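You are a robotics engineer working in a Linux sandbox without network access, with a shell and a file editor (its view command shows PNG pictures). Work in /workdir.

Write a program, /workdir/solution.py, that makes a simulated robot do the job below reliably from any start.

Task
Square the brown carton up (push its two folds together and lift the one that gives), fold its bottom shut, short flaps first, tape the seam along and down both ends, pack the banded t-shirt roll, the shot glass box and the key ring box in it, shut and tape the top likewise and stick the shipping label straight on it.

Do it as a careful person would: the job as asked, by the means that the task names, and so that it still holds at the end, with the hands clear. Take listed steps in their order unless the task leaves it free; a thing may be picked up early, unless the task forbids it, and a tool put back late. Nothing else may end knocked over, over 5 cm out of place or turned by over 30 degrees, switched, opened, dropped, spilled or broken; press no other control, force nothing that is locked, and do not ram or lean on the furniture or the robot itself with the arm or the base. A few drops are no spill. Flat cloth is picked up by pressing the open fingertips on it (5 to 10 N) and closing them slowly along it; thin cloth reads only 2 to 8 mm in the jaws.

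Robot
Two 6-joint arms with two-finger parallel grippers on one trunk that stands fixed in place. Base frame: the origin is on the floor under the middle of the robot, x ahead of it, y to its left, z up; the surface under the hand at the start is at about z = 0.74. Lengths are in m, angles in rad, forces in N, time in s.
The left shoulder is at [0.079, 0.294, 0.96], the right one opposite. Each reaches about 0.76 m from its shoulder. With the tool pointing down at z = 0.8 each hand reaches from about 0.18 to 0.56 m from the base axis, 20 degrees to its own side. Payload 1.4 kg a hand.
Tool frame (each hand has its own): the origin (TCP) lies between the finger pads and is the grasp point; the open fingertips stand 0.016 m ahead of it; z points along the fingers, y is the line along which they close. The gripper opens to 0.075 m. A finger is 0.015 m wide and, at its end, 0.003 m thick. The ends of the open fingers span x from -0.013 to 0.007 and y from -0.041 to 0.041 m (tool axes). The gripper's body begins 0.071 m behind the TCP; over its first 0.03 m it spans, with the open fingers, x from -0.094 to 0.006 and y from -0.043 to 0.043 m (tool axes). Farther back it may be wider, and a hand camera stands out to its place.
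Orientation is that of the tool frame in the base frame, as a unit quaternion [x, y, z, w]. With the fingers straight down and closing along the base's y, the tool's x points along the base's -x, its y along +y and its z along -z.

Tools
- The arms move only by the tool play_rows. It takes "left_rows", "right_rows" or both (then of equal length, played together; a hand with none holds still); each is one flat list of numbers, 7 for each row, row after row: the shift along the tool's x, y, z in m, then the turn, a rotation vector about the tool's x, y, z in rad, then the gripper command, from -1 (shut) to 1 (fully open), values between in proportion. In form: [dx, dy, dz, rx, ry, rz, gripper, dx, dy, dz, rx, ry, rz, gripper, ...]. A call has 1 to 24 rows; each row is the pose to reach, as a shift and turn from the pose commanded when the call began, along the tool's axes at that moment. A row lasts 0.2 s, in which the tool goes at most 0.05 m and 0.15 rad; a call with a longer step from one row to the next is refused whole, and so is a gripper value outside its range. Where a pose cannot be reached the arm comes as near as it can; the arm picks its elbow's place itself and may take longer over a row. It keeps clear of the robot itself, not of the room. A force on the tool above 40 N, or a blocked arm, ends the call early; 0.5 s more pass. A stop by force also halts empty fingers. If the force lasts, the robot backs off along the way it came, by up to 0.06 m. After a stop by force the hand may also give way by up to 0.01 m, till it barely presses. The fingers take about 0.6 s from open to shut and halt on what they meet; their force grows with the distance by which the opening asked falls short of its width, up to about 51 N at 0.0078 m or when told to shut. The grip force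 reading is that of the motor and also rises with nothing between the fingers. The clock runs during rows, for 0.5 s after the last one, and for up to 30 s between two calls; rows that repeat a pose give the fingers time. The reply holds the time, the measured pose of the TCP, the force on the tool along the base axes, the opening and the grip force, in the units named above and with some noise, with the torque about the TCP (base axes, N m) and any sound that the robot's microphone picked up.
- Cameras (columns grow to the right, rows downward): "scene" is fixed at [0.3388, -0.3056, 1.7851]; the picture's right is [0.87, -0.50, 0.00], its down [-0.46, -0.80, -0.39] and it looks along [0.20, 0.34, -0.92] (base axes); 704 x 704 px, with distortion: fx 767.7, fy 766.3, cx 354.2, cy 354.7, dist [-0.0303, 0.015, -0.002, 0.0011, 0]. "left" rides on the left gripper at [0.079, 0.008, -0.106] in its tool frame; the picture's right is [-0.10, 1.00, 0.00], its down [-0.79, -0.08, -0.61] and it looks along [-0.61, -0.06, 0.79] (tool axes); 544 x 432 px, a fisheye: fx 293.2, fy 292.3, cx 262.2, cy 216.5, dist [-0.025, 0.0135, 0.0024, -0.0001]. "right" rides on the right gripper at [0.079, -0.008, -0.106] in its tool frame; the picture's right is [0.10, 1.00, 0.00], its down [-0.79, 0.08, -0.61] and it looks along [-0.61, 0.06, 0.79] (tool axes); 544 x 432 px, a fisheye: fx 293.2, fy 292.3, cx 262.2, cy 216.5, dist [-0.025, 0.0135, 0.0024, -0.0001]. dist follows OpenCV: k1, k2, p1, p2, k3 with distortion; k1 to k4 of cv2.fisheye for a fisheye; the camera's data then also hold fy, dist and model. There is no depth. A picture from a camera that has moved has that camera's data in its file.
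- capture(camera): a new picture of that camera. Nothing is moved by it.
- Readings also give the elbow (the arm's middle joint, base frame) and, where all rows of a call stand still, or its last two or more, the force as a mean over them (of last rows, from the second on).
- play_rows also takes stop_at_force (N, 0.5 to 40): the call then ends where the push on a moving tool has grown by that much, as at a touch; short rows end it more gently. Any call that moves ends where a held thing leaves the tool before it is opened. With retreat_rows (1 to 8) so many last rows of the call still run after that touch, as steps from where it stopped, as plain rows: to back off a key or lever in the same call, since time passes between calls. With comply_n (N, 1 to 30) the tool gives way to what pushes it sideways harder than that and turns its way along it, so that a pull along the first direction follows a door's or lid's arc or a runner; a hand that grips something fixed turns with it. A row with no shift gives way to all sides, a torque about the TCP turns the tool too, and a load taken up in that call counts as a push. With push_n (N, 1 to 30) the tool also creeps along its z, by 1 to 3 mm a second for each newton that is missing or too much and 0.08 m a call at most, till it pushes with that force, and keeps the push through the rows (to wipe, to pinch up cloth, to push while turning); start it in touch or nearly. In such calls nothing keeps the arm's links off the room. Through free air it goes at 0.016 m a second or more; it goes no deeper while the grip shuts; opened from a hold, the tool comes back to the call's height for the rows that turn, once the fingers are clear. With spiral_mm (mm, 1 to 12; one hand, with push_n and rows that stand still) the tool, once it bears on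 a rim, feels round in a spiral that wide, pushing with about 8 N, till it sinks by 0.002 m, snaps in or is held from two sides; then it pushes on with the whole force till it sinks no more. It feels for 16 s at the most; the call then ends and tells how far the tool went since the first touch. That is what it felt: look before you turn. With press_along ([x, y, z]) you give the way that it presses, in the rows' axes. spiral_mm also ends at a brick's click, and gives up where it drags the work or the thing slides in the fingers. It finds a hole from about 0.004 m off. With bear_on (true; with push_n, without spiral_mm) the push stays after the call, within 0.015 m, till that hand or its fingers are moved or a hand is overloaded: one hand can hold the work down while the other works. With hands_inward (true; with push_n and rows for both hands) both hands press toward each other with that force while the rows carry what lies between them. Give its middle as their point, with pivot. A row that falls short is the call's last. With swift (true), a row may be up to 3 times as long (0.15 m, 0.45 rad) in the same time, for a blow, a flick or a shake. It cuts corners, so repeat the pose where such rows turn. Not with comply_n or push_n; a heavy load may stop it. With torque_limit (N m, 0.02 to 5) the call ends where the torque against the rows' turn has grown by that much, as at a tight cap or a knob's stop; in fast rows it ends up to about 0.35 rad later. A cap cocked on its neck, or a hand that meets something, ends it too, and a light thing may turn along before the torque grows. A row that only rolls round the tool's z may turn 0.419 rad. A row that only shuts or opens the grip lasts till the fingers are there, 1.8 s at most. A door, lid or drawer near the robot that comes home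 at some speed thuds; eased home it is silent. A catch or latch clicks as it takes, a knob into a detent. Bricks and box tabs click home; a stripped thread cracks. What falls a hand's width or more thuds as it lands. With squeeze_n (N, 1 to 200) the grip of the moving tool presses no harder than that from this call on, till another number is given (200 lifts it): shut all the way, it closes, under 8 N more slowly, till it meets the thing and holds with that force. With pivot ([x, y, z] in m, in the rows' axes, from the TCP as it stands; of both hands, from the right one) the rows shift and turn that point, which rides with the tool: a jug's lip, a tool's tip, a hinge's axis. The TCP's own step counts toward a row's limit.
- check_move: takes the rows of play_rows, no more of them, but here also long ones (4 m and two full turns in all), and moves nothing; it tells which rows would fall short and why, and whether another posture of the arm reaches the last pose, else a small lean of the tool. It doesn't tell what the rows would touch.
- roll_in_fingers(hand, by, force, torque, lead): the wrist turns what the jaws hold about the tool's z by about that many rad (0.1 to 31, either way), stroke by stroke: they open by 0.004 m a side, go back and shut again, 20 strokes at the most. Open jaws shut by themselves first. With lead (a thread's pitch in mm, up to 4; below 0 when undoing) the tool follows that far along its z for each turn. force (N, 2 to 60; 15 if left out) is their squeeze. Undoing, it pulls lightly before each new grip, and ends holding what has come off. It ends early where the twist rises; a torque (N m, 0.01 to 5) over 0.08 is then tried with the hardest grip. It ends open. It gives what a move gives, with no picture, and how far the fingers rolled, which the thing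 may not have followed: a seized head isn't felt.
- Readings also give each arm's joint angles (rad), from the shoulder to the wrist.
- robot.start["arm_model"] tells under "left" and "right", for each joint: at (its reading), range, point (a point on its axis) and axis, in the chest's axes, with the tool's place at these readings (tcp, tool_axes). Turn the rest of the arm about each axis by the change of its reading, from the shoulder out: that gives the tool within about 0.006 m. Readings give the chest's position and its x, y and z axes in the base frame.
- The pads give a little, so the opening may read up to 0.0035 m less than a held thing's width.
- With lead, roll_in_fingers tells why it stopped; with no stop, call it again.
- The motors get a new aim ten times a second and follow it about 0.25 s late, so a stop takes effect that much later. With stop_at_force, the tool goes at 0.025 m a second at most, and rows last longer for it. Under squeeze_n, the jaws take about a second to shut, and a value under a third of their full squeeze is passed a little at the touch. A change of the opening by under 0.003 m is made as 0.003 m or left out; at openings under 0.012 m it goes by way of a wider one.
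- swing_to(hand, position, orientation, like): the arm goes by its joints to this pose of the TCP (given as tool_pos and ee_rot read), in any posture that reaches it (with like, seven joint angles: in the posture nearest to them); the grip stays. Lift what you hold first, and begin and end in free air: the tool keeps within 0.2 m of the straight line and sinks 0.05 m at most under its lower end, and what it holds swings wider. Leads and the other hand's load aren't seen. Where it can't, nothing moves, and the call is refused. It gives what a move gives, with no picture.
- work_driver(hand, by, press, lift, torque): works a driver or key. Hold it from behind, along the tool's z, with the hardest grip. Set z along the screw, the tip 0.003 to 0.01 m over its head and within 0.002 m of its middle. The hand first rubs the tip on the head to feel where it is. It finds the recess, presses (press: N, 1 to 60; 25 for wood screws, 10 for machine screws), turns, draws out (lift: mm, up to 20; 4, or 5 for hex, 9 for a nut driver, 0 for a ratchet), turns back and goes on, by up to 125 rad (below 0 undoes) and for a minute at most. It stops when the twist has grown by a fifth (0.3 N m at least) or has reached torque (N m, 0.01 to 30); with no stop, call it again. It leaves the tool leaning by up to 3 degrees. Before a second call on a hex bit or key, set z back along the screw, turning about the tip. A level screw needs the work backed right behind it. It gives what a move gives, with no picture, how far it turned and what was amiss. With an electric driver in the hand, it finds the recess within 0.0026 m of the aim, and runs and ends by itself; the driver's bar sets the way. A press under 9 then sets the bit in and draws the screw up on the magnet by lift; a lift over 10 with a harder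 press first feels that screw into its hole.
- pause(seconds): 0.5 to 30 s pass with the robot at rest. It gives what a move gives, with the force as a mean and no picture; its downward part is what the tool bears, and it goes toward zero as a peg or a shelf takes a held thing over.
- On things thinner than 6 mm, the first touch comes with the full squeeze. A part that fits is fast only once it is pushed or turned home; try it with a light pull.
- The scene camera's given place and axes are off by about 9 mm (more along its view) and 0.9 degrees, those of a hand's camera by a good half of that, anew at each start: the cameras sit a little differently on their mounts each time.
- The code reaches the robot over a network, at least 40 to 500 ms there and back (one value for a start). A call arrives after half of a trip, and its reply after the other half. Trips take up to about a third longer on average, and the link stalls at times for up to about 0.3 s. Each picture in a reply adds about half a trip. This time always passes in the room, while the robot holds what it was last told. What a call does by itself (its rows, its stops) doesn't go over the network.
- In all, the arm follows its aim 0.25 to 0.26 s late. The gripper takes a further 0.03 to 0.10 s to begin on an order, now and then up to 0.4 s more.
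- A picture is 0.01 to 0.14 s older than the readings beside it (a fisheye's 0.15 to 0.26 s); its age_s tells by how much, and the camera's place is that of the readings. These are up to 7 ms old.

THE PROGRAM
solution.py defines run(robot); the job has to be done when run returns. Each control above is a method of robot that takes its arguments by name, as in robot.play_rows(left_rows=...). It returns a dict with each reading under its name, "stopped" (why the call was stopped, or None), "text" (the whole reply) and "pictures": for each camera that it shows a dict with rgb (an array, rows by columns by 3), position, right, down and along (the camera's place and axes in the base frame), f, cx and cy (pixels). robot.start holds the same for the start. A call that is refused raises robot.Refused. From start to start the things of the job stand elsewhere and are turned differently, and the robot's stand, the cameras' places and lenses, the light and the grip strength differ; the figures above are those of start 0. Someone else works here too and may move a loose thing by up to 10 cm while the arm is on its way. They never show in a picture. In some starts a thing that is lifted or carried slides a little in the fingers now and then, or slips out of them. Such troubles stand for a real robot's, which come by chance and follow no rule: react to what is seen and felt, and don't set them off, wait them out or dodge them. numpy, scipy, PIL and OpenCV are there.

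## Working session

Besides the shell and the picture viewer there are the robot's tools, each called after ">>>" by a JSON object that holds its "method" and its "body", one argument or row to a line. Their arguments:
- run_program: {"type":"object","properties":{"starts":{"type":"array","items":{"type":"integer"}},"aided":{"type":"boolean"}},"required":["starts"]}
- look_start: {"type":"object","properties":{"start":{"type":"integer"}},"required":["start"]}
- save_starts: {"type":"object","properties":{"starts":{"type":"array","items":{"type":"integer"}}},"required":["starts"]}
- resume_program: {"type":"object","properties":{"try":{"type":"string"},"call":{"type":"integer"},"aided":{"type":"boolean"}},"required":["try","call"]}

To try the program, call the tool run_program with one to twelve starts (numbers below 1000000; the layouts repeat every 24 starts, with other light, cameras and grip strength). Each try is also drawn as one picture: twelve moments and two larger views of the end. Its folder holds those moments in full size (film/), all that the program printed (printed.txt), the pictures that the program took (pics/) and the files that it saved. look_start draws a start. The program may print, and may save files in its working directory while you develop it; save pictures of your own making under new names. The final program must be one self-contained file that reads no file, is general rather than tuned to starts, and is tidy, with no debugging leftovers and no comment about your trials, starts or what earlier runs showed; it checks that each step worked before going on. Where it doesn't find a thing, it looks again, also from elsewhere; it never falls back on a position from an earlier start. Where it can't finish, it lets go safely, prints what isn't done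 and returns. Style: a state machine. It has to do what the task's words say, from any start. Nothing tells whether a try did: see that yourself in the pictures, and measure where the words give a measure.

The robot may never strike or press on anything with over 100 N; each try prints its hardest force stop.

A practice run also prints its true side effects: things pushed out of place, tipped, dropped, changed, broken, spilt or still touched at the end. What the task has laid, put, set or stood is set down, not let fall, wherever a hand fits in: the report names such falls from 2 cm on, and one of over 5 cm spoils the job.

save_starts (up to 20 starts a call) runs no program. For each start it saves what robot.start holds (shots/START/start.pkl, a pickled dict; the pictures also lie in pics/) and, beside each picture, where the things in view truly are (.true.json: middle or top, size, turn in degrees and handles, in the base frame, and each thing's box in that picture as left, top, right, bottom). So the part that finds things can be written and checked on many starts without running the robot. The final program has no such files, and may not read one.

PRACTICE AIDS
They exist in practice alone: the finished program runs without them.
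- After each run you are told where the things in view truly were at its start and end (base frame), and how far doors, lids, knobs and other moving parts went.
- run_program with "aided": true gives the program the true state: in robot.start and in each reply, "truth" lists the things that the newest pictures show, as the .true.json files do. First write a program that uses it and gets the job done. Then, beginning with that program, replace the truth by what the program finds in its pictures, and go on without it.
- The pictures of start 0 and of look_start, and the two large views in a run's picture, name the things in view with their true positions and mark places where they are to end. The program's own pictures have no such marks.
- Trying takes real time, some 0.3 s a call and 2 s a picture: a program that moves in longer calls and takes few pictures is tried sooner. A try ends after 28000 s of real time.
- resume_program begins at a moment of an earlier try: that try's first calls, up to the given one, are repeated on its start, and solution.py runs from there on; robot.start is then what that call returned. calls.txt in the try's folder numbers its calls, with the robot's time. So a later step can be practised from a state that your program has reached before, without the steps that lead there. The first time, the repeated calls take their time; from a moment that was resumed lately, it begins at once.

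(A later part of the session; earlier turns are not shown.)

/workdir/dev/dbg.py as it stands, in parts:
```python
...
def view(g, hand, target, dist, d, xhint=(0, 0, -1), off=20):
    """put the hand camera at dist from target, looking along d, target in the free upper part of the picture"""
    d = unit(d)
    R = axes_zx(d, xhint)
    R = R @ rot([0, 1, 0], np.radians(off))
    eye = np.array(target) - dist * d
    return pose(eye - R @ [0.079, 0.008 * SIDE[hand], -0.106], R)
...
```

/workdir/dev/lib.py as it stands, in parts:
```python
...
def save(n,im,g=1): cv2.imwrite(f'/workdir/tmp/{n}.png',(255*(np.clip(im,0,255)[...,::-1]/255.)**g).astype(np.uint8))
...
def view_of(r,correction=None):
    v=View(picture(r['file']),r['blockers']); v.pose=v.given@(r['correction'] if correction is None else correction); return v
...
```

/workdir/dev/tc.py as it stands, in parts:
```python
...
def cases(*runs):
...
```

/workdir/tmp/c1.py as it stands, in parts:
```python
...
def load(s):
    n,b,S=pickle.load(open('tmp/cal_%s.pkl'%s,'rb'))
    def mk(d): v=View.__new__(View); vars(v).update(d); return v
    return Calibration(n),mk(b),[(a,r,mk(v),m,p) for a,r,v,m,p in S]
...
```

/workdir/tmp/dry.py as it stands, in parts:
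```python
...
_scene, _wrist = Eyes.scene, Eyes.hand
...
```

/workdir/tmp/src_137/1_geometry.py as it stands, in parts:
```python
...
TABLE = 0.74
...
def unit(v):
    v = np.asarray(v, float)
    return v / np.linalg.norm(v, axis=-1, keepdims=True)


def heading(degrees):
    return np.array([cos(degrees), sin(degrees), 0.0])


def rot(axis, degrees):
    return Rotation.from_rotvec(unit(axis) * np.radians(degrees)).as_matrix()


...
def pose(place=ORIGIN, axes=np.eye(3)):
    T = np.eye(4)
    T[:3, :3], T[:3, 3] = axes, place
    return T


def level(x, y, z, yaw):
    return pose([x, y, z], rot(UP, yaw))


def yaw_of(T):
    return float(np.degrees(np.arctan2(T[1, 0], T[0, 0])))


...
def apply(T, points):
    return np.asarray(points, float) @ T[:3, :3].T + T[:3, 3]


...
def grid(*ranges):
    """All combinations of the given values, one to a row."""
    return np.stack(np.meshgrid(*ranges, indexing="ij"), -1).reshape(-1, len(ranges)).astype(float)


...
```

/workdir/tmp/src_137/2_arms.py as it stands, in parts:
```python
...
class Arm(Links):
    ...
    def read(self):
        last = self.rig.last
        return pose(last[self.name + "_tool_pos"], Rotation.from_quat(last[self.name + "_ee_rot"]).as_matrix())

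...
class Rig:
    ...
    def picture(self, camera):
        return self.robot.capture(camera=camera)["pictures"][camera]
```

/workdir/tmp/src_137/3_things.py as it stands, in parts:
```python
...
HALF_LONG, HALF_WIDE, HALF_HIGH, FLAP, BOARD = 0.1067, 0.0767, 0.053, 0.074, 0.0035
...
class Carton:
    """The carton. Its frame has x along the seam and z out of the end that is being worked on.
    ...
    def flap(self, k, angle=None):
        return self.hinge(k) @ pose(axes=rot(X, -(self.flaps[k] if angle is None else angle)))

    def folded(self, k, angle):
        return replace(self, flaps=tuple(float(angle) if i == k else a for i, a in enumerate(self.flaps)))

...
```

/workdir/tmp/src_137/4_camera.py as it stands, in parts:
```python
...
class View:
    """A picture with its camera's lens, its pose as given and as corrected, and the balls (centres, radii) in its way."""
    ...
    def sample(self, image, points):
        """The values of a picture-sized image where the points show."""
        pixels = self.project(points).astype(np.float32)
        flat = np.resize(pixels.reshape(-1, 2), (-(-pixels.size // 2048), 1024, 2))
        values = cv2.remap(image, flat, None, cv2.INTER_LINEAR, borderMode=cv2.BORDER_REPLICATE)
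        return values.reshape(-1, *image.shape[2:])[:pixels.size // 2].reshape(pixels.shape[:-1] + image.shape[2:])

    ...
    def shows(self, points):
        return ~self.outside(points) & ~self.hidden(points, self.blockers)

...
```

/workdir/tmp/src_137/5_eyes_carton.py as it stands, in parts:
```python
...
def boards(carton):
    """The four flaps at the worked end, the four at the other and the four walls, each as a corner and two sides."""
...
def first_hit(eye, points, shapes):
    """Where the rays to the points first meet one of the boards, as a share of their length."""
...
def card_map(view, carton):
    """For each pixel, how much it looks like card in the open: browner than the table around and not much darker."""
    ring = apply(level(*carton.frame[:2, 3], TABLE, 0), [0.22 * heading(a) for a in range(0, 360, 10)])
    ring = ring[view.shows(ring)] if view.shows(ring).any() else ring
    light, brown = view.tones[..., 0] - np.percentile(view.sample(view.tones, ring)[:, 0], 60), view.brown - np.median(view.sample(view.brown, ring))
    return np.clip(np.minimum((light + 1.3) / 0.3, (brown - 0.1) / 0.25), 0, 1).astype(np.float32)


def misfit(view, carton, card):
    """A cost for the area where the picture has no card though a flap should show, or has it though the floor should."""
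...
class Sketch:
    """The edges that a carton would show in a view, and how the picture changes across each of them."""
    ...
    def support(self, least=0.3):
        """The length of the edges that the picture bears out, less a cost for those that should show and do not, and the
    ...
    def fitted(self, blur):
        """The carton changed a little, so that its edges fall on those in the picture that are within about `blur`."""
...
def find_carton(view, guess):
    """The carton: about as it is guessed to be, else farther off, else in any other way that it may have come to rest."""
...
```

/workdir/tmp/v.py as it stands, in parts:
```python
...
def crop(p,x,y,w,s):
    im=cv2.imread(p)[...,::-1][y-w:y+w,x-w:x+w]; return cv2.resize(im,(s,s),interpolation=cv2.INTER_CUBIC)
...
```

View /workdir/runs/141_start387/film.png

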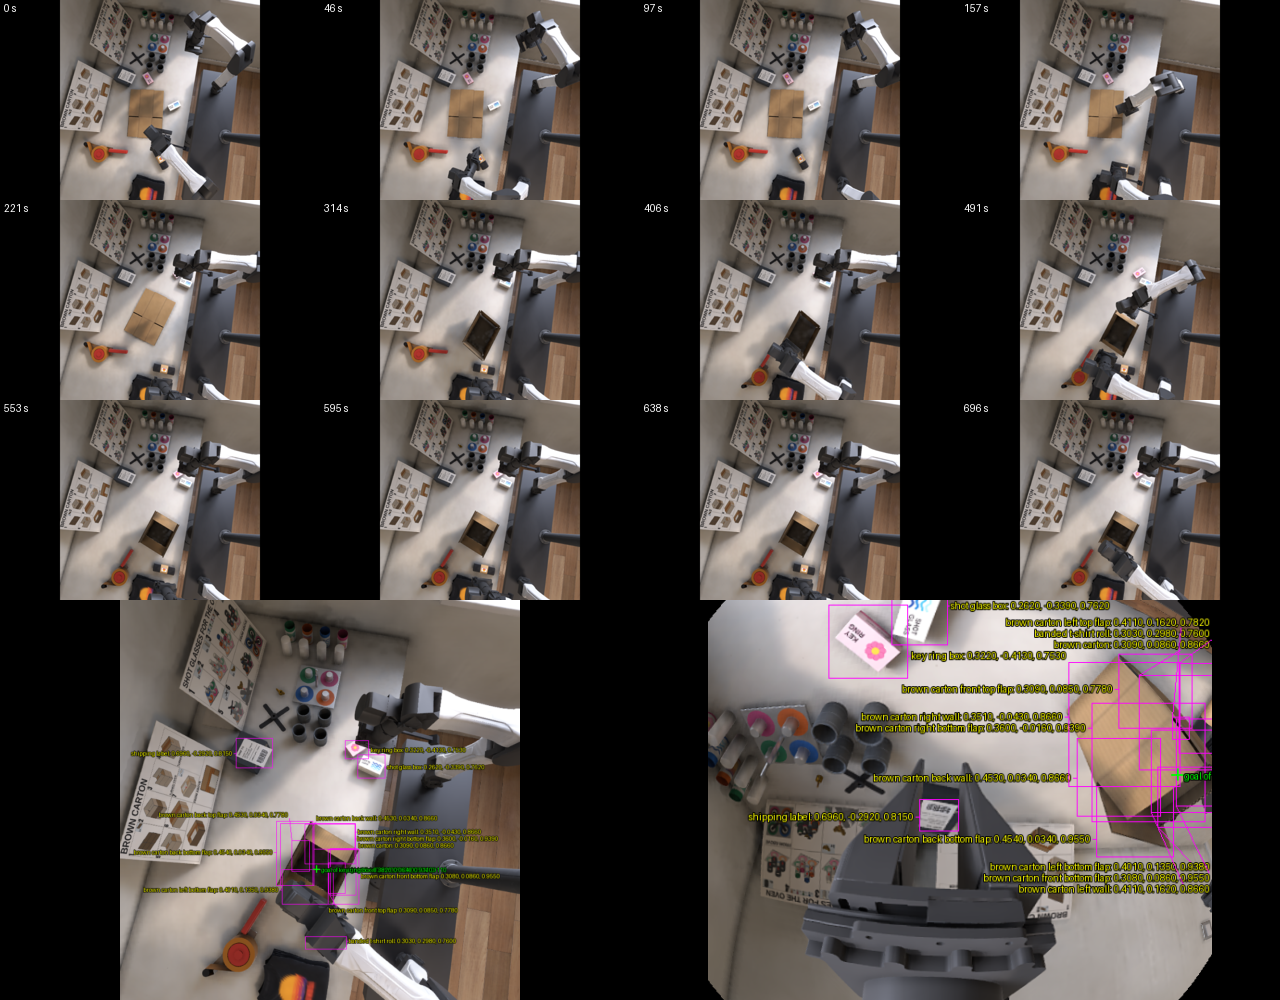

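View /workdir/runs/141_start381/film.png

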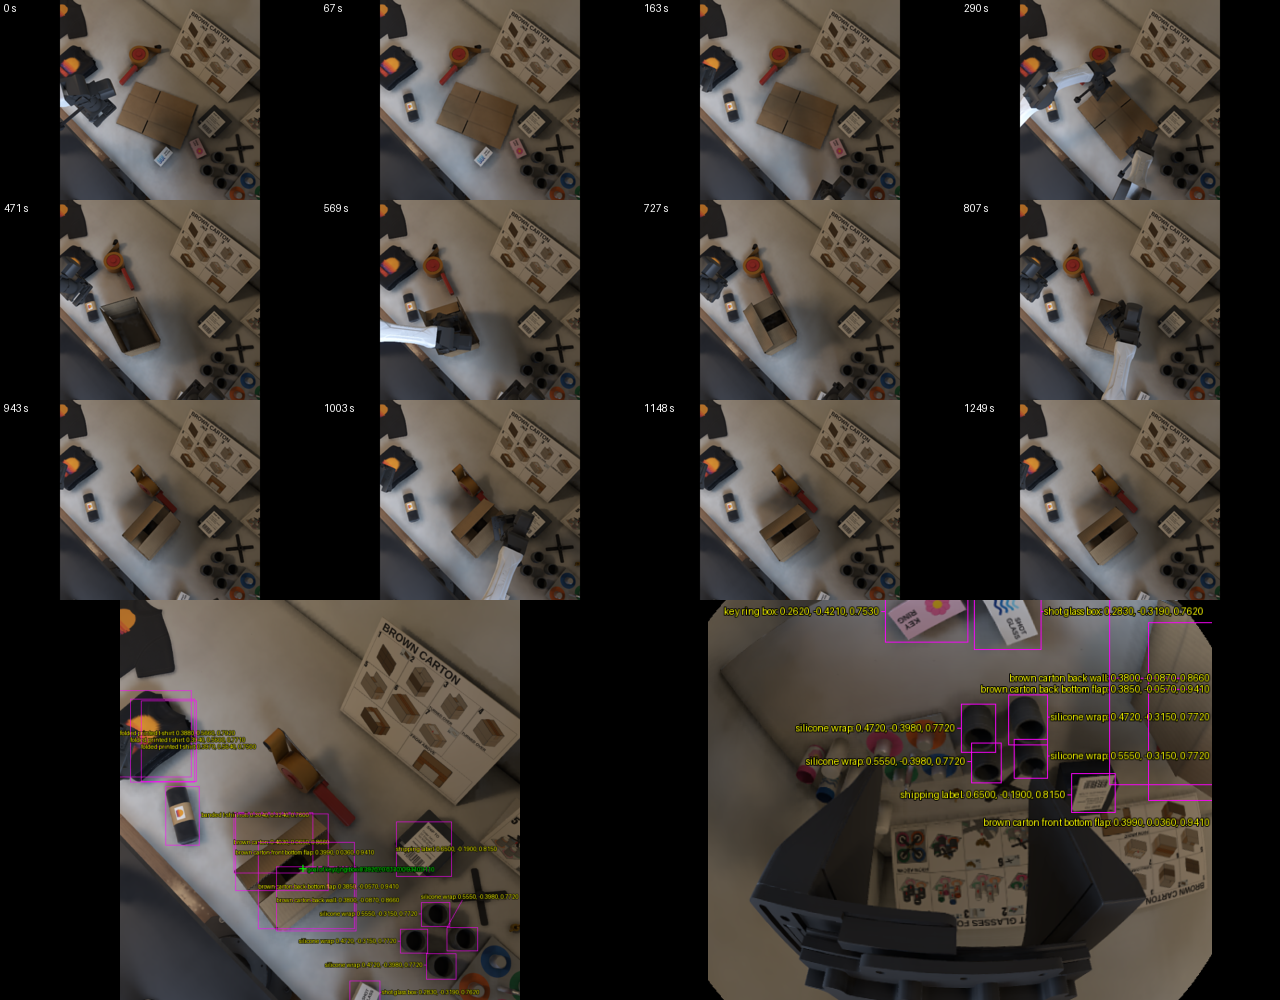

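```bash
cd /workdir; cat src/5_eyes_carton.py | cut -c1-175; cat dev/pic; python3 - <<'E'
from PIL import Image
import json, numpy as np
W=Image.new('RGB',(4*350,350))
for i,n in enumerate((211,224,234,243)):
    f=f'runs/141_start387/pics/{n}_scene.png'; c=json.load(open(f[:-4]+'.json'))
    d=np.array([0.38,0.06,0.9])-c['position']; z=d@c['along']; u,v=c['cx']+c['f']*(d@c['right'])/z, c['cy']+c['f']*(d@c['down'])/z
    W.paste(Image.open(f).convert('RGB').crop((int(u-125),int(v-125),int(u+125),int(v+125))).resize((350,350),Image.LANCZOS).point(lambda x:int(255*(x/255)**.7)),(i*350,0))
W.save('tmp/a.png')
E
```

```text
# ------------------------------------------------------------------------------------------------- seeing the carton

FOLDINGS = ((0, 0, 0, 0), (48, 0, 48, 0), (87, 42, 87, 0), (87, 50, 87, 50), (90, 90, 90, 90))


def boards(carton):
    """The four flaps at the worked end, the four at the other and the four walls, each as a corner and two sides."""
    ends, found = (carton, carton.reversed()), []
    for end, k in itertools.product(ends, range(4)):
        found.append((end.flap(k), 0.105 if k in LONG_FLAPS else 0.073, FLAP))
    for k in range(4):
        found.append((carton.hinge(k), *((0.105, -0.102) if k in LONG_FLAPS else (0.075, -0.094))))
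    return np.array([(T[:3, 3] - half * T[:3, 0], 2 * half * T[:3, 0], height * T[:3, 2]) for T, half, height in found])


def edge_points(shapes):
    """Points along the boards' edges and the steps between them, by board, edge (crease, free edge, both sides) and point."""
    corner, u, v = np.moveaxis(shapes, 1, 0)
    starts, sides = np.stack([corner, corner + v, corner, corner + u], 1), np.stack([u, u, v, v], 1)
    points = starts[:, :, None] + sides[:, :, None] * ((np.arange(8) + 0.5) / 8)[:, None]
    return points, np.broadcast_to(sides[:, :, None] / 8, points.shape)


def first_hit(eye, points, shapes):
    """Where the rays to the points first meet one of the boards, as a share of their length."""
    corner, u, v = np.moveaxis(shapes, 1, 0)
    local = np.linalg.inv(np.stack([u, v, np.cross(u, v)], -1))
    start, rays = np.einsum("bij,bj->bi", local, eye - corner), np.einsum("bij,nj->nbi", local, points - eye)
    share = -start[:, 2] / (rays[..., 2] + 1e-12)
    inside = (np.abs(start[:, :2] + share[..., None] * rays[..., :2] - 0.5) < 0.51).all(-1)
    return np.where(inside & (share > 0), share, np.inf).min(1)


def seam_taped(view, carton):
    """The share of the seam, as far as it is in sight, that shows amber between the two long flaps."""
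    points = apply(carton.frame, grid(np.linspace(-0.098, 0.098, 25), (-0.045, -0.01, 0.01, 0.045), [HALF_HIGH])).reshape(-1, 4, 3)
    brown, shown = view.sample(view.brown, points), view.shows(points).all(1)
    return float(np.mean((brown[:, 1:3].min(1) - brown[:, ::3].max(1) > 0.25)[shown])) if shown.sum() > 8 else 0.0


def card_map(view, carton):
    """For each pixel, how much it looks like card in the open: browner than the table around and not much darker."""
    ring = apply(level(*carton.frame[:2, 3], TABLE, 0), [0.22 * heading(a) for a in range(0, 360, 10)])
    ring = ring[view.shows(ring)] if view.shows(ring).any() else ring
    light, brown = view.tones[..., 0] - np.percentile(view.sample(view.tones, ring)[:, 0], 60), view.brown - np.median(view.sample(view.brown, ring))
    return np.clip(np.minimum((light + 1.3) / 0.3, (brown - 0.1) / 0.25), 0, 1).astype(np.float32)


def misfit(view, carton, card):
    """A cost for the area where the picture has no card though a flap should show, or has it though the floor should."""
    if not carton.standing:
        return 0.0
    patches = [(carton.flap(k) @ pose([0, -0.002, FLAP / 2], rot(X, 90)), 0.065, 0.03, 1) for k in range(4)]
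    patches.append((level(*carton.frame[:2, 3], TABLE + 0.012, yaw_of(carton.frame)), 0.085, 0.055, 0))
    shapes, area = boards(carton), 0.0
    for T, half_length, half_width, wanted in patches:
        points = apply(T, grid(np.linspace(-half_length, half_length, 7), np.linspace(-half_width, half_width, 5), [0]))
        shown = (first_hit(view.eye, points, shapes) > 0.998) & view.shows(points)
        area += max(unit(view.eye - T[:3, 3]) @ T[:3, 2], 0) * 0.011 * np.mean(shown * np.abs(wanted - view.sample(card, points)))
    return 30 * area


class Sketch:
    """The edges that a carton would show in a view, and how the picture changes across each of them."""

    OFFSETS = np.linspace(-0.016, 0.016, 33)

    def __init__(self, view, carton):
        self.view, self.carton, shapes = view, carton, boards(carton)
        points, steps = edge_points(shapes)
        marked, cut, faint = np.zeros((3, *points.shape[:3]), bool)
        marked[:8, 1:], cut[:8, 1] = True, True
        faint[:8, 2:], faint[4:8], faint[:4, 1] = True, carton.standing, np.array(carton.flaps)[:, None] > 89
        normals, lengthwise = (np.repeat(unit(v), 32, 0) for v in (np.cross(shapes[:, 1], shapes[:, 2]), shapes[:, 2]))
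        points, steps = points.reshape(-1, 3), steps.reshape(-1, 3)
        if carton.standing:
            shapes = np.vstack([shapes, [(shapes[6, 0] * [1, 1, 0] + TABLE * UP, shapes[6, 1], shapes[4, 0] + shapes[4, 1] - shapes[6, 0])]])
        rays = unit(points - view.eye)
        across = np.cross(steps, rays) + 1e-9
        free = [np.isinf(first_hit(view.eye, points + side * 0.004 * unit(across), shapes)) for side in (1, -1)]
        in_front = (1 - first_hit(view.eye, points, shapes)) * np.linalg.norm(points - view.eye, axis=1) < 0.003
        self.used = used = np.flatnonzero(in_front & (marked.ravel() | free[0] | free[1]) & view.shows(points))
        self.rim, self.cut = (free[0] != free[1])[used], (cut.ravel() & ((lengthwise * rays).sum(1) < -0.5))[used]
        self.needed = self.rim | ~faint.ravel()[used]
        self.across, self.steps = unit(across[used]) * np.where(free[0][used], 1, -1)[:, None], steps[used]
        thickness = (self.rim & ~self.cut) * BOARD / 2 * np.abs((self.across * normals[used]).sum(1))
        self.points, lengths = points[used] + self.across * thickness[:, None], np.linalg.norm(across[used], axis=1)
        # Edges that fall on the same line in the picture share its worth.
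        gaps = (rays[used] - rays[used, None]) * np.linalg.norm(self.points - view.eye, axis=1)[:, None, None]
        aside = (gaps * self.across[:, None]).sum(-1)
        lengthways = np.sqrt(np.maximum((gaps ** 2).sum(-1) - aside ** 2, 0))
        overlap = np.clip((lengths + lengths[:, None]) / 2 - lengthways, 0, np.minimum(lengths, lengths[:, None]))
        self.lengths = lengths ** 2 / (overlap * np.clip(2 - np.abs(aside) / 0.003, 0, 1) * (self.across @ self.across.T) ** 2).sum(1)

    def strengths(self, offsets):
        """For each point and offset across its edge, how clear an edge shows there, from 0 to 1. The outline parts brown
        from grey, a cut edge shows its dark flutes, and any other edge is a step in brightness."""
        def tones_at(shift):
            points = self.points[:, None] + (offsets + shift)[:, None] * self.across[:, None]
            return np.moveaxis(self.view.sample(self.view.tones, points + np.linspace(-0.4, 0.4, 6)[:, None, None, None] * self.steps[:, None]).mean(0), -1, 0)

        (light_in, red_in, yellow_in), (light_out, red_out, yellow_out) = tones_at(-0.0015), tones_at(0.0015)
        fall, step = yellow_in - yellow_out + (red_in - red_out) / 2, np.abs(light_in - light_out)
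        beside = np.array([tones_at(-0.0035)[0], tones_at(0.0035)[0]])
        flutes = 0.75 * beside.min(0) + 0.25 * beside.max(0) - tones_at(0)[0]
        strength = np.maximum(np.where(self.rim[:, None], fall / 0.22, step / 0.2), 0)
        strength = np.where(self.cut[:, None], np.maximum(0.4 * strength, flutes / 0.12), strength)
        return strength ** 2 / (1 + strength ** 2)

    def support(self, least=0.3):
        """The length of the edges that the picture bears out, less a cost for those that should show and do not, and the
        share of these that do."""
        needed = self.lengths * self.needed
        if needed.sum() < least:
            return -1.0, 0.0
        clear = self.strengths(np.array([-0.0015, 0, 0.0015])).max(1)
        return np.where(self.needed, clear - 0.4, np.maximum(clear - 0.4, 0)) @ self.lengths, clear @ needed / needed.sum()

    def placed_best(self, reach, turn):
        """The carton shifted and turned, within the limits, to where its outline best parts brown from grey."""
        F, rim = self.carton.frame, np.flatnonzero(self.rim)[::2]
        shifts = np.arange(-reach, reach + 0.001, 0.01)
        spots, brown = grid(F[0, 3] + shifts, F[1, 3] + shifts, np.arange(-turn, turn + 1, 6)), self.view.brown
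        inner, outer = (self.view.sample(brown, placed(self.points[rim] + side * self.across[rim] - F[:3, 3] * [1, 1, 0], spots)) for side in (-0.008, 0.008))
        x, y, yaw = spots[np.argmax(np.clip(inner - outer, -0.2, 0.6) @ self.lengths[rim] - 0.1 * np.linalg.norm(spots[:, :2] - F[:2, 3], axis=1))]
        return self.carton.at(pose([x, y, F[2, 3]], rot(UP, yaw) @ F[:3, :3]))

    def fitted(self, blur):
        """The carton changed a little, so that its edges fall on those in the picture that are within about `blur`."""
        carton, F = self.carton, self.carton.frame
        shut, stiff = min(carton.flaps) >= 90, carton.shear > 85 or min(carton.under) >= 90
        spread = np.array([0.02, 0.02, 10, 0.5 if shut or stiff else 10, *[5 if carton.standing and not shut else 0.3] * 4])

        def changed(dx, dy, turn, shear, *flaps):
            spot = F[0, 3] + dx, F[1, 3] + dy, yaw_of(F) + turn
            frame = level(*spot[:2], F[2, 3], spot[2]) if carton.standing else lying(*spot, carton.shear + shear).frame
            return Carton(frame, min(carton.shear + shear, FLAT_SHEAR + 1), tuple(np.clip(np.add(carton.flaps, flaps), -30, 91).tolist()), carton.under)

        shapes = [edge_points(boards(changed(*change)))[0].reshape(-1, 3)[self.used] for change in np.vstack([np.zeros(8), -0.02 * np.diag(spread)])]
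        slopes = np.column_stack([((shapes[0] - shape) * self.across).sum(1) / 0.02 for shape in shapes[1:]])
        strengths, change = self.strengths(self.OFFSETS) ** 2, np.zeros(8)
        unbent = np.array([0, 0, 0, 0, *(-angle * (abs(angle) < 14) for angle in carton.flaps)]) / spread
        for width in np.geomspace(blur, 0.0012, 12):
            pull = strengths * np.exp(-0.5 * ((self.OFFSETS - (slopes @ change)[:, None]) / width) ** 2)
            weights = self.lengths * pull.sum(1) / (pull.sum(1) + 0.4) / 0.02 / width ** 2
            targets = pull @ self.OFFSETS / (pull.sum(1) + 1e-9)
            change = np.linalg.solve(slopes.T * weights @ slopes + 3 * np.eye(8), slopes.T @ (weights * targets) + 3 * unbent)
        return changed(*change * spread)


def match_carton(view, guess, reach, turn):
    """Fits a carton to a view. Returns how well it matches, the share of its edges that show, and the carton."""
    sketch = Sketch(view, guess)
    if sketch.lengths[sketch.rim].sum() < 0.25:
        return -1.0, 0.0, guess
    carton = Sketch(view, sketch.placed_best(reach, turn)).fitted(0.007)
    card = card_map(view, carton)

    def worth(k, angle):
        folded = carton.folded(k, angle)
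        return Sketch(view, folded).support()[0] - misfit(view, folded, card) + 0.05 * np.exp(-((angle - guess.flaps[k]) / 20) ** 2)

    for blur in (0.004, 0.002):
        if min(guess.flaps) > 75 and seam_taped(view, carton) > 0.25:
            carton = replace(carton, flaps=(90.0,) * 4)
        elif carton.standing:
            for k in LONG_FLAPS + SHORT_FLAPS:
                over = max(carton.flaps[i] for i in LONG_FLAPS) * (k in SHORT_FLAPS)
                angles = [84 + over / 15] if over > 20 else [carton.flaps[k], *range(-9, 91, 3)]
                carton = carton.folded(k, max(angles, key=lambda angle: worth(k, angle)))
        carton = Sketch(view, carton).fitted(blur)
    score, share = Sketch(view, carton).support()
    return score - misfit(view, carton, card), share, carton


def find_held_shut(view, guess):
    """The carton while a hand holds its flaps down and hides part of it."""
    carton = guess
    for blur in (0.008, 0.004, 0.002):
        carton = replace(Sketch(view, carton).fitted(blur), flaps=guess.flaps)
    return carton if Sketch(view, carton).support(0.18)[1] > 0.4 else None


def find_half_shut(view, guess):
    """The carton with one end taped and the other open, whichever is up."""
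    carton = find_carton(view, guess)
    return carton if carton and (max(carton.flaps) < 45 or min(carton.flaps) > 75) else None


def find_carton(view, guess):
    """The carton: about as it is guessed to be, else farther off, else in any other way that it may have come to rest."""
    x, y, yaw = *guess.frame[:2, 3], yaw_of(guess.frame)
    ends = [c.at(level(x, y, TABLE + (HALF_HIGH if min(c.under) > 75 else 0.125), yaw)) for c in (guess, guess.reversed())
            if min(c.under) > 75 or max(c.under) < 20]
    on_side = [lying(x, y, yaw, shear) for shear in (FLAT_SHEAR, 73, 60, 46, 32, 17, 2, -13) if max(guess.flaps + guess.under) < 20]
    likely, matches = [guess] if guess.standing else on_side, []
    refolded = [replace(guess, flaps=flaps) for flaps in FOLDINGS if guess.standing]
    for shapes, reach, turn, enough in ((likely, 0.04, 18, 0.7), (likely, 0.15, 42, 0.68), (refolded, 0.15, 42, 0.58), (ends + on_side, 0.15, 90, 0.58)):
        matches += [match_carton(view, shape, reach, turn) for shape in shapes]
        _, share, carton = max(matches, key=lambda match: match[0] + 0.04 * (np.abs(np.subtract(match[2].flaps, guess.flaps)).max() < 15))
        if share > enough:
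            return carton
    if share > 0.45 and near(carton.frame, guess.frame, 0.025, 10):
        return Sketch(view, replace(carton, flaps=guess.flaps)).fitted(0.003)
    return None


#!/usr/bin/env python3
# pic run cols scale call... -> tmp/a.png ; scene pictures are cropped to the work area
import sys
exec(open('/workdir/dev/lib.py').read())
run=sys.argv[1]; d=[x for x in glob.glob('/workdir/runs/%03d_*'%int(run.split(':')[0])) if ':' not in run or x.endswith('start'+run.split(':')[1])][0]
R={r['n']:r for r in records(d) if r['kind']=='view'}; ims=[]; sc=float(sys.argv[3])
for n in sys.argv[4:]:
    r=R[int(n)]; v=view_of(r); im=v.rgb
    if r['camera']=='scene':
        c=r['carton']; u=v.project(c[1][:3,3] if c else [0.42,0.03,0.8]).astype(int); h=int(globals().get('H',150))
        im=im[max(u[1]-h,0):u[1]+h,max(u[0]-h,0):u[0]+h]
    else: im=cv2.resize(im[::-1,::-1],None,fx=0.6,fy=0.6,interpolation=cv2.INTER_AREA)
    ims.append(label_im(cv2.resize(im,None,fx=sc,fy=sc,interpolation=cv2.INTER_CUBIC),n))
sheet('a',ims,int(sys.argv[2]),0.8)
```

View /workdir/tmp/a.png

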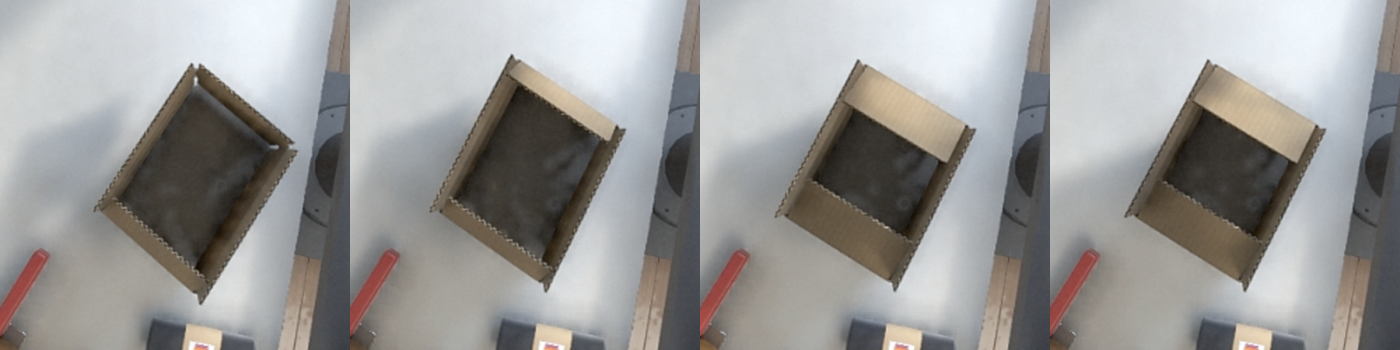

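```bash
cd /workdir && cat dev/lib.py | head -70; cat dev/tcar.py | head -70; cat dev/trec.py | head -60; ls -d runs/1[0-4]* | wc -l; ls runs/134_start348; grep -n "class View" -A45 src/4_camera.py | cut -c1-170
```

```text
import glob,json,pickle,os,sys,time
exec(compile("".join(open(f).read() for f in sorted(glob.glob('/workdir/src/*.py'))),'src','exec'))
np.set_printoptions(precision=3, suppress=True, linewidth=220)
def picture(p):
    p=p.replace('.png',''); d=json.load(open(p+'.json')); d['rgb']=cv2.imread(p+'.png')[...,::-1]; return d
def save(n,im,g=1): cv2.imwrite(f'/workdir/tmp/{n}.png',(255*(np.clip(im,0,255)[...,::-1]/255.)**g).astype(np.uint8))
def sheet(n,ims,cols,g=1):
    H=max(i.shape[0] for i in ims);W=max(i.shape[1] for i in ims)
    ims=[cv2.copyMakeBorder(np.ascontiguousarray(i).astype(np.uint8),0,H-i.shape[0]+2,0,W-i.shape[1]+2,0) for i in ims]
    while len(ims)%cols: ims.append(np.zeros_like(ims[0]))
    save(n,np.vstack([np.hstack(ims[k:k+cols]) for k in range(0,len(ims),cols)]),g)
def label_im(im,t): im=np.ascontiguousarray(im); cv2.putText(im,str(t),(3,12),0,0.42,(0,255,0),1); return im
def records(d):
    out=[]
    with open(d+'/views.pkl','rb') as f:
        while True:
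            try: out.append(pickle.load(f))
            except EOFError: break
    files=sorted([f for f in glob.glob(d+'/pics/*.png') if not os.path.basename(f).startswith('000')],key=lambda f:int(os.path.basename(f).split('_')[0]))
    ns=[r['n'] for r in out if r['kind']=='view']; file=dict(zip(ns[::-1],files[::-1]))
    for r in out:
        r['file']=file.get(r['n']); r['dir']=d; r['args']=[Carton(*a[1:]) if isinstance(a,tuple) and a and isinstance(a[0],str) and a[0]=='carton' else a for a in r['args']]
        r['T']={t['name'].replace('brown carton ',''):t for t in r['truth']}
    return out
def view_of(r,correction=None):
    v=View(picture(r['file']),r['blockers']); v.pose=v.given@(r['correction'] if correction is None else correction); return v
def rundirs(*ns): return [d for n in ns for d in sorted(glob.glob('/workdir/runs/%03d_*'%n),key=lambda d:int(d.split('start')[-1].split('_')[0]))]
_h=open('/workdir/dev/harness.py').read(); exec(_h[_h.index('TRUE_NAME ='):_h.index('def plain')])
def true_camera(v,T,report=False):
    """correction of the scene camera from things with truth"""
    P,U=[],[]
    for n in (*GOODS,LABEL):
        t=true_thing(T,n)
        if t is None: continue
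        sp,l=LOOKS[n].find(v,t[:2,3]-0.04,t[:2,3]+0.04)
        if l>0.75:
            z=np.median(LOOKS[n].points[:,2]); P.append([*t[:2,3],z]); U.append(v.project([sp[0],sp[1],z]))
    P,U=np.array(P),np.array(U); keep=v.pose
    def res(c):
        v.pose=v.given@pose(c[:3]*[0.006,0.006,0.012],Rotation.from_rotvec(0.009*c[3:]).as_matrix())
        return np.concatenate([((v.project(P)-U)/0.6).ravel(),c])
    r=res(least_squares(res,np.zeros(6)).x); C=inv(v.given)@v.pose; v.pose=keep
    if report: print('   true cam',len(P),'px rms %.2f'%(0.6*np.sqrt((r[:-6]**2).mean())),r[-6:])
    return C
def on_level(v,px,z):
    p=np.array([0.4,0,z])
    for _ in range(8):
        J=np.column_stack([(v.project(p+1e-4*e)-v.project(p))/1e-4 for e in (X,Y)]); p[:2]+=np.linalg.solve(J,px-v.project(p))
    return p

HANDS=("left","right"); SIDE={"left":1.0,"right":-1.0}
def load_ck(run,start,n):
    f=glob.glob('/workdir/runs/%03d_start%d/ck_%04d_*.pkl'%(run,start,n))[0]; d=pickle.load(open(f,'rb')); j=d['job']
    for k,v in j.items():
        if isinstance(v,tuple) and v and isinstance(v[0],str) and v[0]=='carton': j[k]=Carton(*v[1:])
    j['clutter']=j['clutter'].astype(float)
    j['arms']=[Links(a['side'],a['offsets'],a['base']-np.array([0.06,0.3*a['side'],0.96])) for a in d['arms']]
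    return j
# recorded carton views through find_carton; argv: every perturb(0/1) runs...
exec(open('/workdir/dev/tc.py').read())
from multiprocessing import Pool
runs=[int(a) for a in sys.argv[3:]]; every=int(sys.argv[1]); perturb=int(sys.argv[2])
C=list(cases(*runs))[::every]
def one(i):
    r,g,t=C[i]; v=view_of(r); t0=time.time(); dice=np.random.default_rng(i)
    if perturb:
        d=0.1*heading(dice.uniform(0,360))*dice.uniform(0.5,1); F=g.frame; g=g.at(pose(F[:3,3]+d,rot(UP,dice.uniform(-25,25))@F[:3,:3]))
        if perturb>1 and g.standing: g=replace(g,flaps=[(0,0,0,0),(25,0,25,0),(53,0,53,0),(86,40,86,0),(90,90,90,90)][dice.integers(5)])
    c=find_carton(v,g)
    return c and (c.frame,c.shear,c.flaps,c.under),c and Sketch(v,c).support()[1],time.time()-t0
with Pool(2) as p: R=p.map(one,range(len(C)),1)
rows={}; bad=[]
bias={d:np.median([(c[0]-t.frame)[:2,3] for (r,g,t),(c,_,_) in zip(C,R) if c and r['dir']==d],0) for d in {c[0]['dir'] for c in C}}
for (r,g,t),(c,sh,dt) in zip(C,R):
    if c is None: print('  NONE',name(r),r['camera'],np.round(t.flaps),round(t.shear),'%.0fs'%dt); continue
    c=Carton(*c); e=1000*((c.frame-t.frame)[:2,3]-bias[r['dir']]); fl=np.subtract(c.flaps,t.flaps)
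    row=[*e,wrapped(yaw_of(c.frame)-yaw_of(t.frame),180),c.shear-t.shear,np.abs(fl).max(),sh,dt]
    rows.setdefault((r['state'],r['camera']=='scene'),[]).append(row)
    if np.hypot(*e)>5 or abs(row[2])>1.6 or abs(row[3])>6.5 or row[4]>11: bad.append((r,c)); print('  BAD',name(r),r['camera'],'%.2f'%sh,e.round(1),round(row[2],1),'shear %.0f/%.0f'%(c.shear,t.shear),np.round(c.flaps),np.round(t.flaps)) if len(bad)<22 else 0
for k,a in rows.items(): a=np.array(a); print(k,len(a),'med',np.median(a[:,:4],0).round(1),'p90',np.percentile(abs(a[:,:5]),90,0).round(1),'share',np.percentile(a[:,5],[0,50]).round(2),'%.1fs'%a[:,6].mean())
print(len(bad),'bad of',len(C))
if bad: sheet('a',[label_im(draw(view_of(r),c,sc=1.25,h=135),name(r)) for r,c in bad[::max(1,len(bad)//8)][:8]],4,0.8)
exec(open('/workdir/dev/lib.py').read())
from multiprocessing import Pool
def one(d):
    out=[]
    for r in records(d):
        if r['file'] is None or r['kind'] not in ('still_there','find_thing','find_flat'): continue
        v=view_of(r); tag=os.path.basename(d)+'#%d %s'%(r['n'],r['camera'])
        if r['kind']=='still_there':
            n,place=r['args']; sp,l=LOOKS[n].fit(v,(*place[:2,3],yaw_of(place)),0.4); t=true_thing(r['T'],n,place)
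            moved=None if t is None else apart(t,place)
            out.append(('still',n,tag,l,still_there(v,n,place),moved,None if sp is None else (sp-[*place[:2,3],yaw_of(place)])*[1000,1000,1]))
        elif r['kind']=='find_thing':
            n,was=r['args'][:2]; f=find_thing(v,n,was); t=true_thing(r['T'],n,f)
            out.append(('find',n,tag,r['state'],f is not None,None if f is None or t is None else np.array(apart(f,t))*[1000,1],t is not None))
        else:
            f=find_flat(v); t=tidy_carton(true_carton(r['T']))
            out.append(('find','flat',tag,r['state'],f is not None,None if f is None or t is None else np.array(apart(f.frame,t.frame))*[1000,1],t is not None))
    return out
if __name__=='__main__':
    cv2.setNumThreads(1)
    with Pool(2) as p: R=sum(p.map(one,rundirs(*map(int,sys.argv[1:]))),[])
    for n in (*LOOKS,'flat'):
        s=[x for x in R if x[0]=='still' and x[1]==n]
        if s:
            print('still',n,len(s),'yes',sum(x[4] for x in s),'likeness',np.percentile([x[3] for x in s if x[4]],[0,10,50]).round(2))
            for x in s:
                if not x[4] or (x[5] is not None and x[5][0]>0.012): print('    ',x[2],round(x[3],2),x[4],x[5] and np.round(x[5],3),None if x[6] is None else x[6].round(1))
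        s=[x for x in R if x[0]=='find' and x[1]==n and x[3]!='calibrate']
        e=np.array([x[5] for x in s if x[5] is not None])
        print('find',n,len(s),'yes',sum(x[4] for x in s),'err',np.percentile(e,[50,90,100],axis=0).T.round(1).tolist(),'missed',[(x[2],x[3]) for x in s if not x[4]], 'calib missed',[x[2] for x in R if x[0]=='find' and x[1]==n and x[3]=='calibrate' and not x[4]])
173
calls.txt
ck_0000_calibrate.pkl
ck_0056_survey.pkl
ck_0065_park.pkl
ck_0077_park.pkl
ck_0107_park.pkl
ck_0120_park.pkl
ck_0120_place_flat.pkl
ck_0132_prise.pkl
ck_0145_square_up.pkl
ck_0154_stand_up.pkl
ck_0166_fetch_gun.pkl
ck_0181_close.pkl
ck_0183_fold_short.pkl
ck_0214_latch.pkl
ck_0232_shut_long.pkl
ck_0263_tape.pkl
ck_0298_stow_gun.pkl
ck_0303_check_tape.pkl
ck_0305_turn_over.pkl
ck_0319_pack.pkl
ck_0343_pack.pkl
ck_0345_pack.pkl
ck_0359_pack.pkl
ck_0361_pack.pkl
ck_0375_pack.pkl
ck_0377_close.pkl
ck_0377_pack.pkl
ck_0379_fold_short.pkl
ck_0410_latch.pkl
ck_0428_shut_long.pkl
ck_0459_tape.pkl
ck_0494_stow_gun.pkl
ck_0499_check_tape.pkl
ck_0501_return_gun.pkl
ck_0531_label.pkl
ck_0553_wipe.pkl
ck_0564_inspect.pkl
film
film.png
log.txt
moves.txt
pics
printed.txt
solution.py
views.pkl
9:class View:
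10-    """A picture with its camera's lens, its pose as given and as corrected, and the balls (centres, radii) in its way."""
11-
12-    def __init__(self, picture, blockers=None):
13-        self.rgb = np.ascontiguousarray(picture["rgb"]).astype(np.uint8)
14-        U, _, Vt = np.linalg.svd(np.column_stack([picture["right"], picture["down"], picture["along"]]).astype(float))
15-        self.given = self.pose = pose(picture["position"], U @ Vt)
16-        self.focal = np.array([picture["f"], picture.get("fy", picture["f"])], float)
17-        self.centre = np.array([picture["cx"], picture["cy"]], float)
18-        self.lens = np.array([*picture.get("dist", []), 0, 0, 0, 0, 0], float)[:5]
19-        self.fisheye = picture.get("model") == "fisheye"
20-        self.blockers = blockers
21-        self.tones = cv2.GaussianBlur(tones(self.rgb), (0, 0), 1.0 if self.fisheye else 0.7)
22-        self.brown = self.tones @ np.float32([0, 0.5, 1])
23-
24-    @property
25-    def eye(self):
26-        return self.pose[:3, 3]
27-
28-    def project(self, points):
29-        p, k = (np.asarray(points, float) - self.eye) @ self.pose[:3, :3], self.lens
30-        if self.fisheye:
31-            r = np.maximum(np.hypot(p[..., 0], p[..., 1]), 1e-9)
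32-            angle = np.minimum(np.arctan2(r, p[..., 2]), 1.6)
33-            a2 = angle * angle
34-            bent = p[..., :2] * (angle * (1 + a2 * (k[0] + a2 * (k[1] + a2 * (k[2] + a2 * k[3])))) / r)[..., None]
35-        else:
36-            x, y = (np.clip(p[..., i] / np.maximum(p[..., 2], 1e-3), -1.5, 1.5) for i in (0, 1))
37-            r2 = x * x + y * y
38-            radial = 1 + r2 * (k[0] + r2 * (k[1] + r2 * k[4]))
39-            bent = np.stack([x * radial + 2 * k[2] * x * y + k[3] * (r2 + 2 * x * x),
40-                             y * radial + k[2] * (r2 + 2 * y * y) + 2 * k[3] * x * y], -1)
41-        return bent * self.focal + self.centre
42-
43-    def sample(self, image, points):
44-        """The values of a picture-sized image where the points show."""
45-        pixels = self.project(points).astype(np.float32)
46-        flat = np.resize(pixels.reshape(-1, 2), (-(-pixels.size // 2048), 1024, 2))
47-        values = cv2.remap(image, flat, None, cv2.INTER_LINEAR, borderMode=cv2.BORDER_REPLICATE)
48-        return values.reshape(-1, *image.shape[2:])[:pixels.size // 2].reshape(pixels.shape[:-1] + image.shape[2:])
49-
50-    def outside(self, points, border=3):
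51-        pixels = self.project(points)
52-        return ((pixels < border) | (pixels > np.array(self.rgb.shape[1::-1]) - 1 - border)).any(-1)
53-
54-    def hidden(self, points, balls):
```

```bash
cd /workdir && cat dev/tc.py; cat > dev/e50.py <<'E'
exec(open('/workdir/dev/tc.py').read())
def patch_stats(view,carton):
    ring = apply(level(*carton.frame[:2, 3], TABLE, 0), [0.22 * heading(a) for a in range(0, 360, 10)])
    ring = ring[view.shows(ring)] if view.shows(ring).any() else ring
    L=view.sample(view.tones, ring)[:, 0]; l0=np.percentile(L,60); b0=np.median(view.sample(view.brown, ring))
    patches = [(carton.flap(k) @ pose([0, -0.002, FLAP / 2], rot(X, 90)), 0.065, 0.03, 1) for k in range(4)]
    patches.append((level(*carton.frame[:2, 3], TABLE + 0.012, yaw_of(carton.frame)), 0.085, 0.055, 0))
    shapes=boards(carton); out=[]
    for T, hl, hw, wanted in patches:
        points = apply(T, grid(np.linspace(-hl, hl, 7), np.linspace(-hw, hw, 5), [0]))
        shown = (first_hit(view.eye, points, shapes) > 0.998) & view.shows(points)
        w=max(unit(view.eye - T[:3, 3]) @ T[:3, 2], 0)*shown.mean()
        if w>0.2: out.append((wanted,np.median(view.sample(view.tones,points[shown])[:,0])-l0,np.median(view.sample(view.brown,points[shown]))-b0,l0-np.percentile(L,30)))
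    return out
v=View(picture('runs/141_start387/pics/234_scene.png'))
g=Carton(level(0.381,0.06,TABLE+0.125,73),0.0,(53,0,53,0))
c=find_carton(v,g); print(c.flaps,c.frame[:3,3],yaw_of(c.frame),c.shear)
t=replace(c,flaps=(50,-1.5,48,-1.5)); t=Sketch(v,t).fitted(0.004); print(t.flaps, np.round(patch_stats(v,t),2))
card=card_map(v,t)
for a in (-9,0,6,12,24,36,45,48,51,54,60,75,90):
    f=t.folded(0,a); print(a, np.round(Sketch(v,f).support(),3), round(misfit(v,f,card),3))
rows=[]
for r,g,t in list(cases(127,129,130,134))[::2]:
    if t.standing and r['camera']=='scene' and max(t.flaps)<89:
        for o in patch_stats(view_of(r),t): rows.append((*o,min(t.under)>75))
a=np.array(rows)
for w in (1,0):
  for u in (0,1):
    s=a[(a[:,0]==w)&(a[:,4]==u)]; print('flap' if w else 'floor','taped' if u else 'open',len(s),'light',np.percentile(s[:,1],[0,1,5,25,50,75,95,99,100]).round(2),'brown',np.percentile(s[:,2],[0,1,5,25,50,75,95,99,100]).round(2))
np.save('tmp/patches.npy',a)
E
time python3 dev/e50.py
```

```text
# offline test of find_carton on recorded views
import sys
exec(open('/workdir/dev/lib.py').read())
def cases(*runs):
    seen=set()
    for d in rundirs(*runs):
        for r in records(d):
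            if r['kind']=='find_carton' and r['file']:
                g=r['args'][0]; t=tidy_carton(true_carton(r['T'],g))
                if t is None: continue
                key=(d,r['camera'],tuple(np.round(t.frame[:3,3],3)),tuple(np.round(t.flaps)),round(t.shear),tuple(np.round(r['at']['right'][:3,3],2)),tuple(np.round(r['at']['left'][:3,3],2)))
                if key in seen: continue
                seen.add(key); yield r,g,t
def draw(v,c,im=None,sc=2,h=150):
    s=Sketch(v,c); u0=v.project(c.frame[:3,3]).astype(int); o=np.maximum(u0-h,0)
    im=cv2.resize(v.rgb[o[1]:o[1]+2*h,o[0]:o[0]+2*h],None,fx=sc,fy=sc,interpolation=cv2.INTER_CUBIC)
    st=s.strengths(s.OFFSETS[15:18]).max(1)
    for p,rim,w in zip(v.project(s.points),s.rim,st): cv2.circle(im,tuple(((p-o+0.5)*sc-0.5).round().astype(int).tolist()),2 if rim else 1,(int(255*(1-w)),int(255*w),255*(not rim)),-1)
    return im
def name(r): return '%s:%d %s'%(r['dir'][-11:].split('/')[-1].replace('_start',':'),r['n'],r['state'])Traceback (most recent call last):
  File "/workdir/dev/e50.py", line 17, in <module>
    c=find_carton(v,g); print(c.flaps,c.frame[:3,3],yaw_of(c.frame),c.shear)
  File "src", line 1102, in find_carton
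  File "src", line 1056, in match_carton
  File "src", line 985, in __init__
  File "src", line 670, in shows
  File "src", line 665, in hidden
TypeError: 'NoneType' object is not subscriptable

real	0m0.892s
user	0m0.867s
sys	0m0.112s
```

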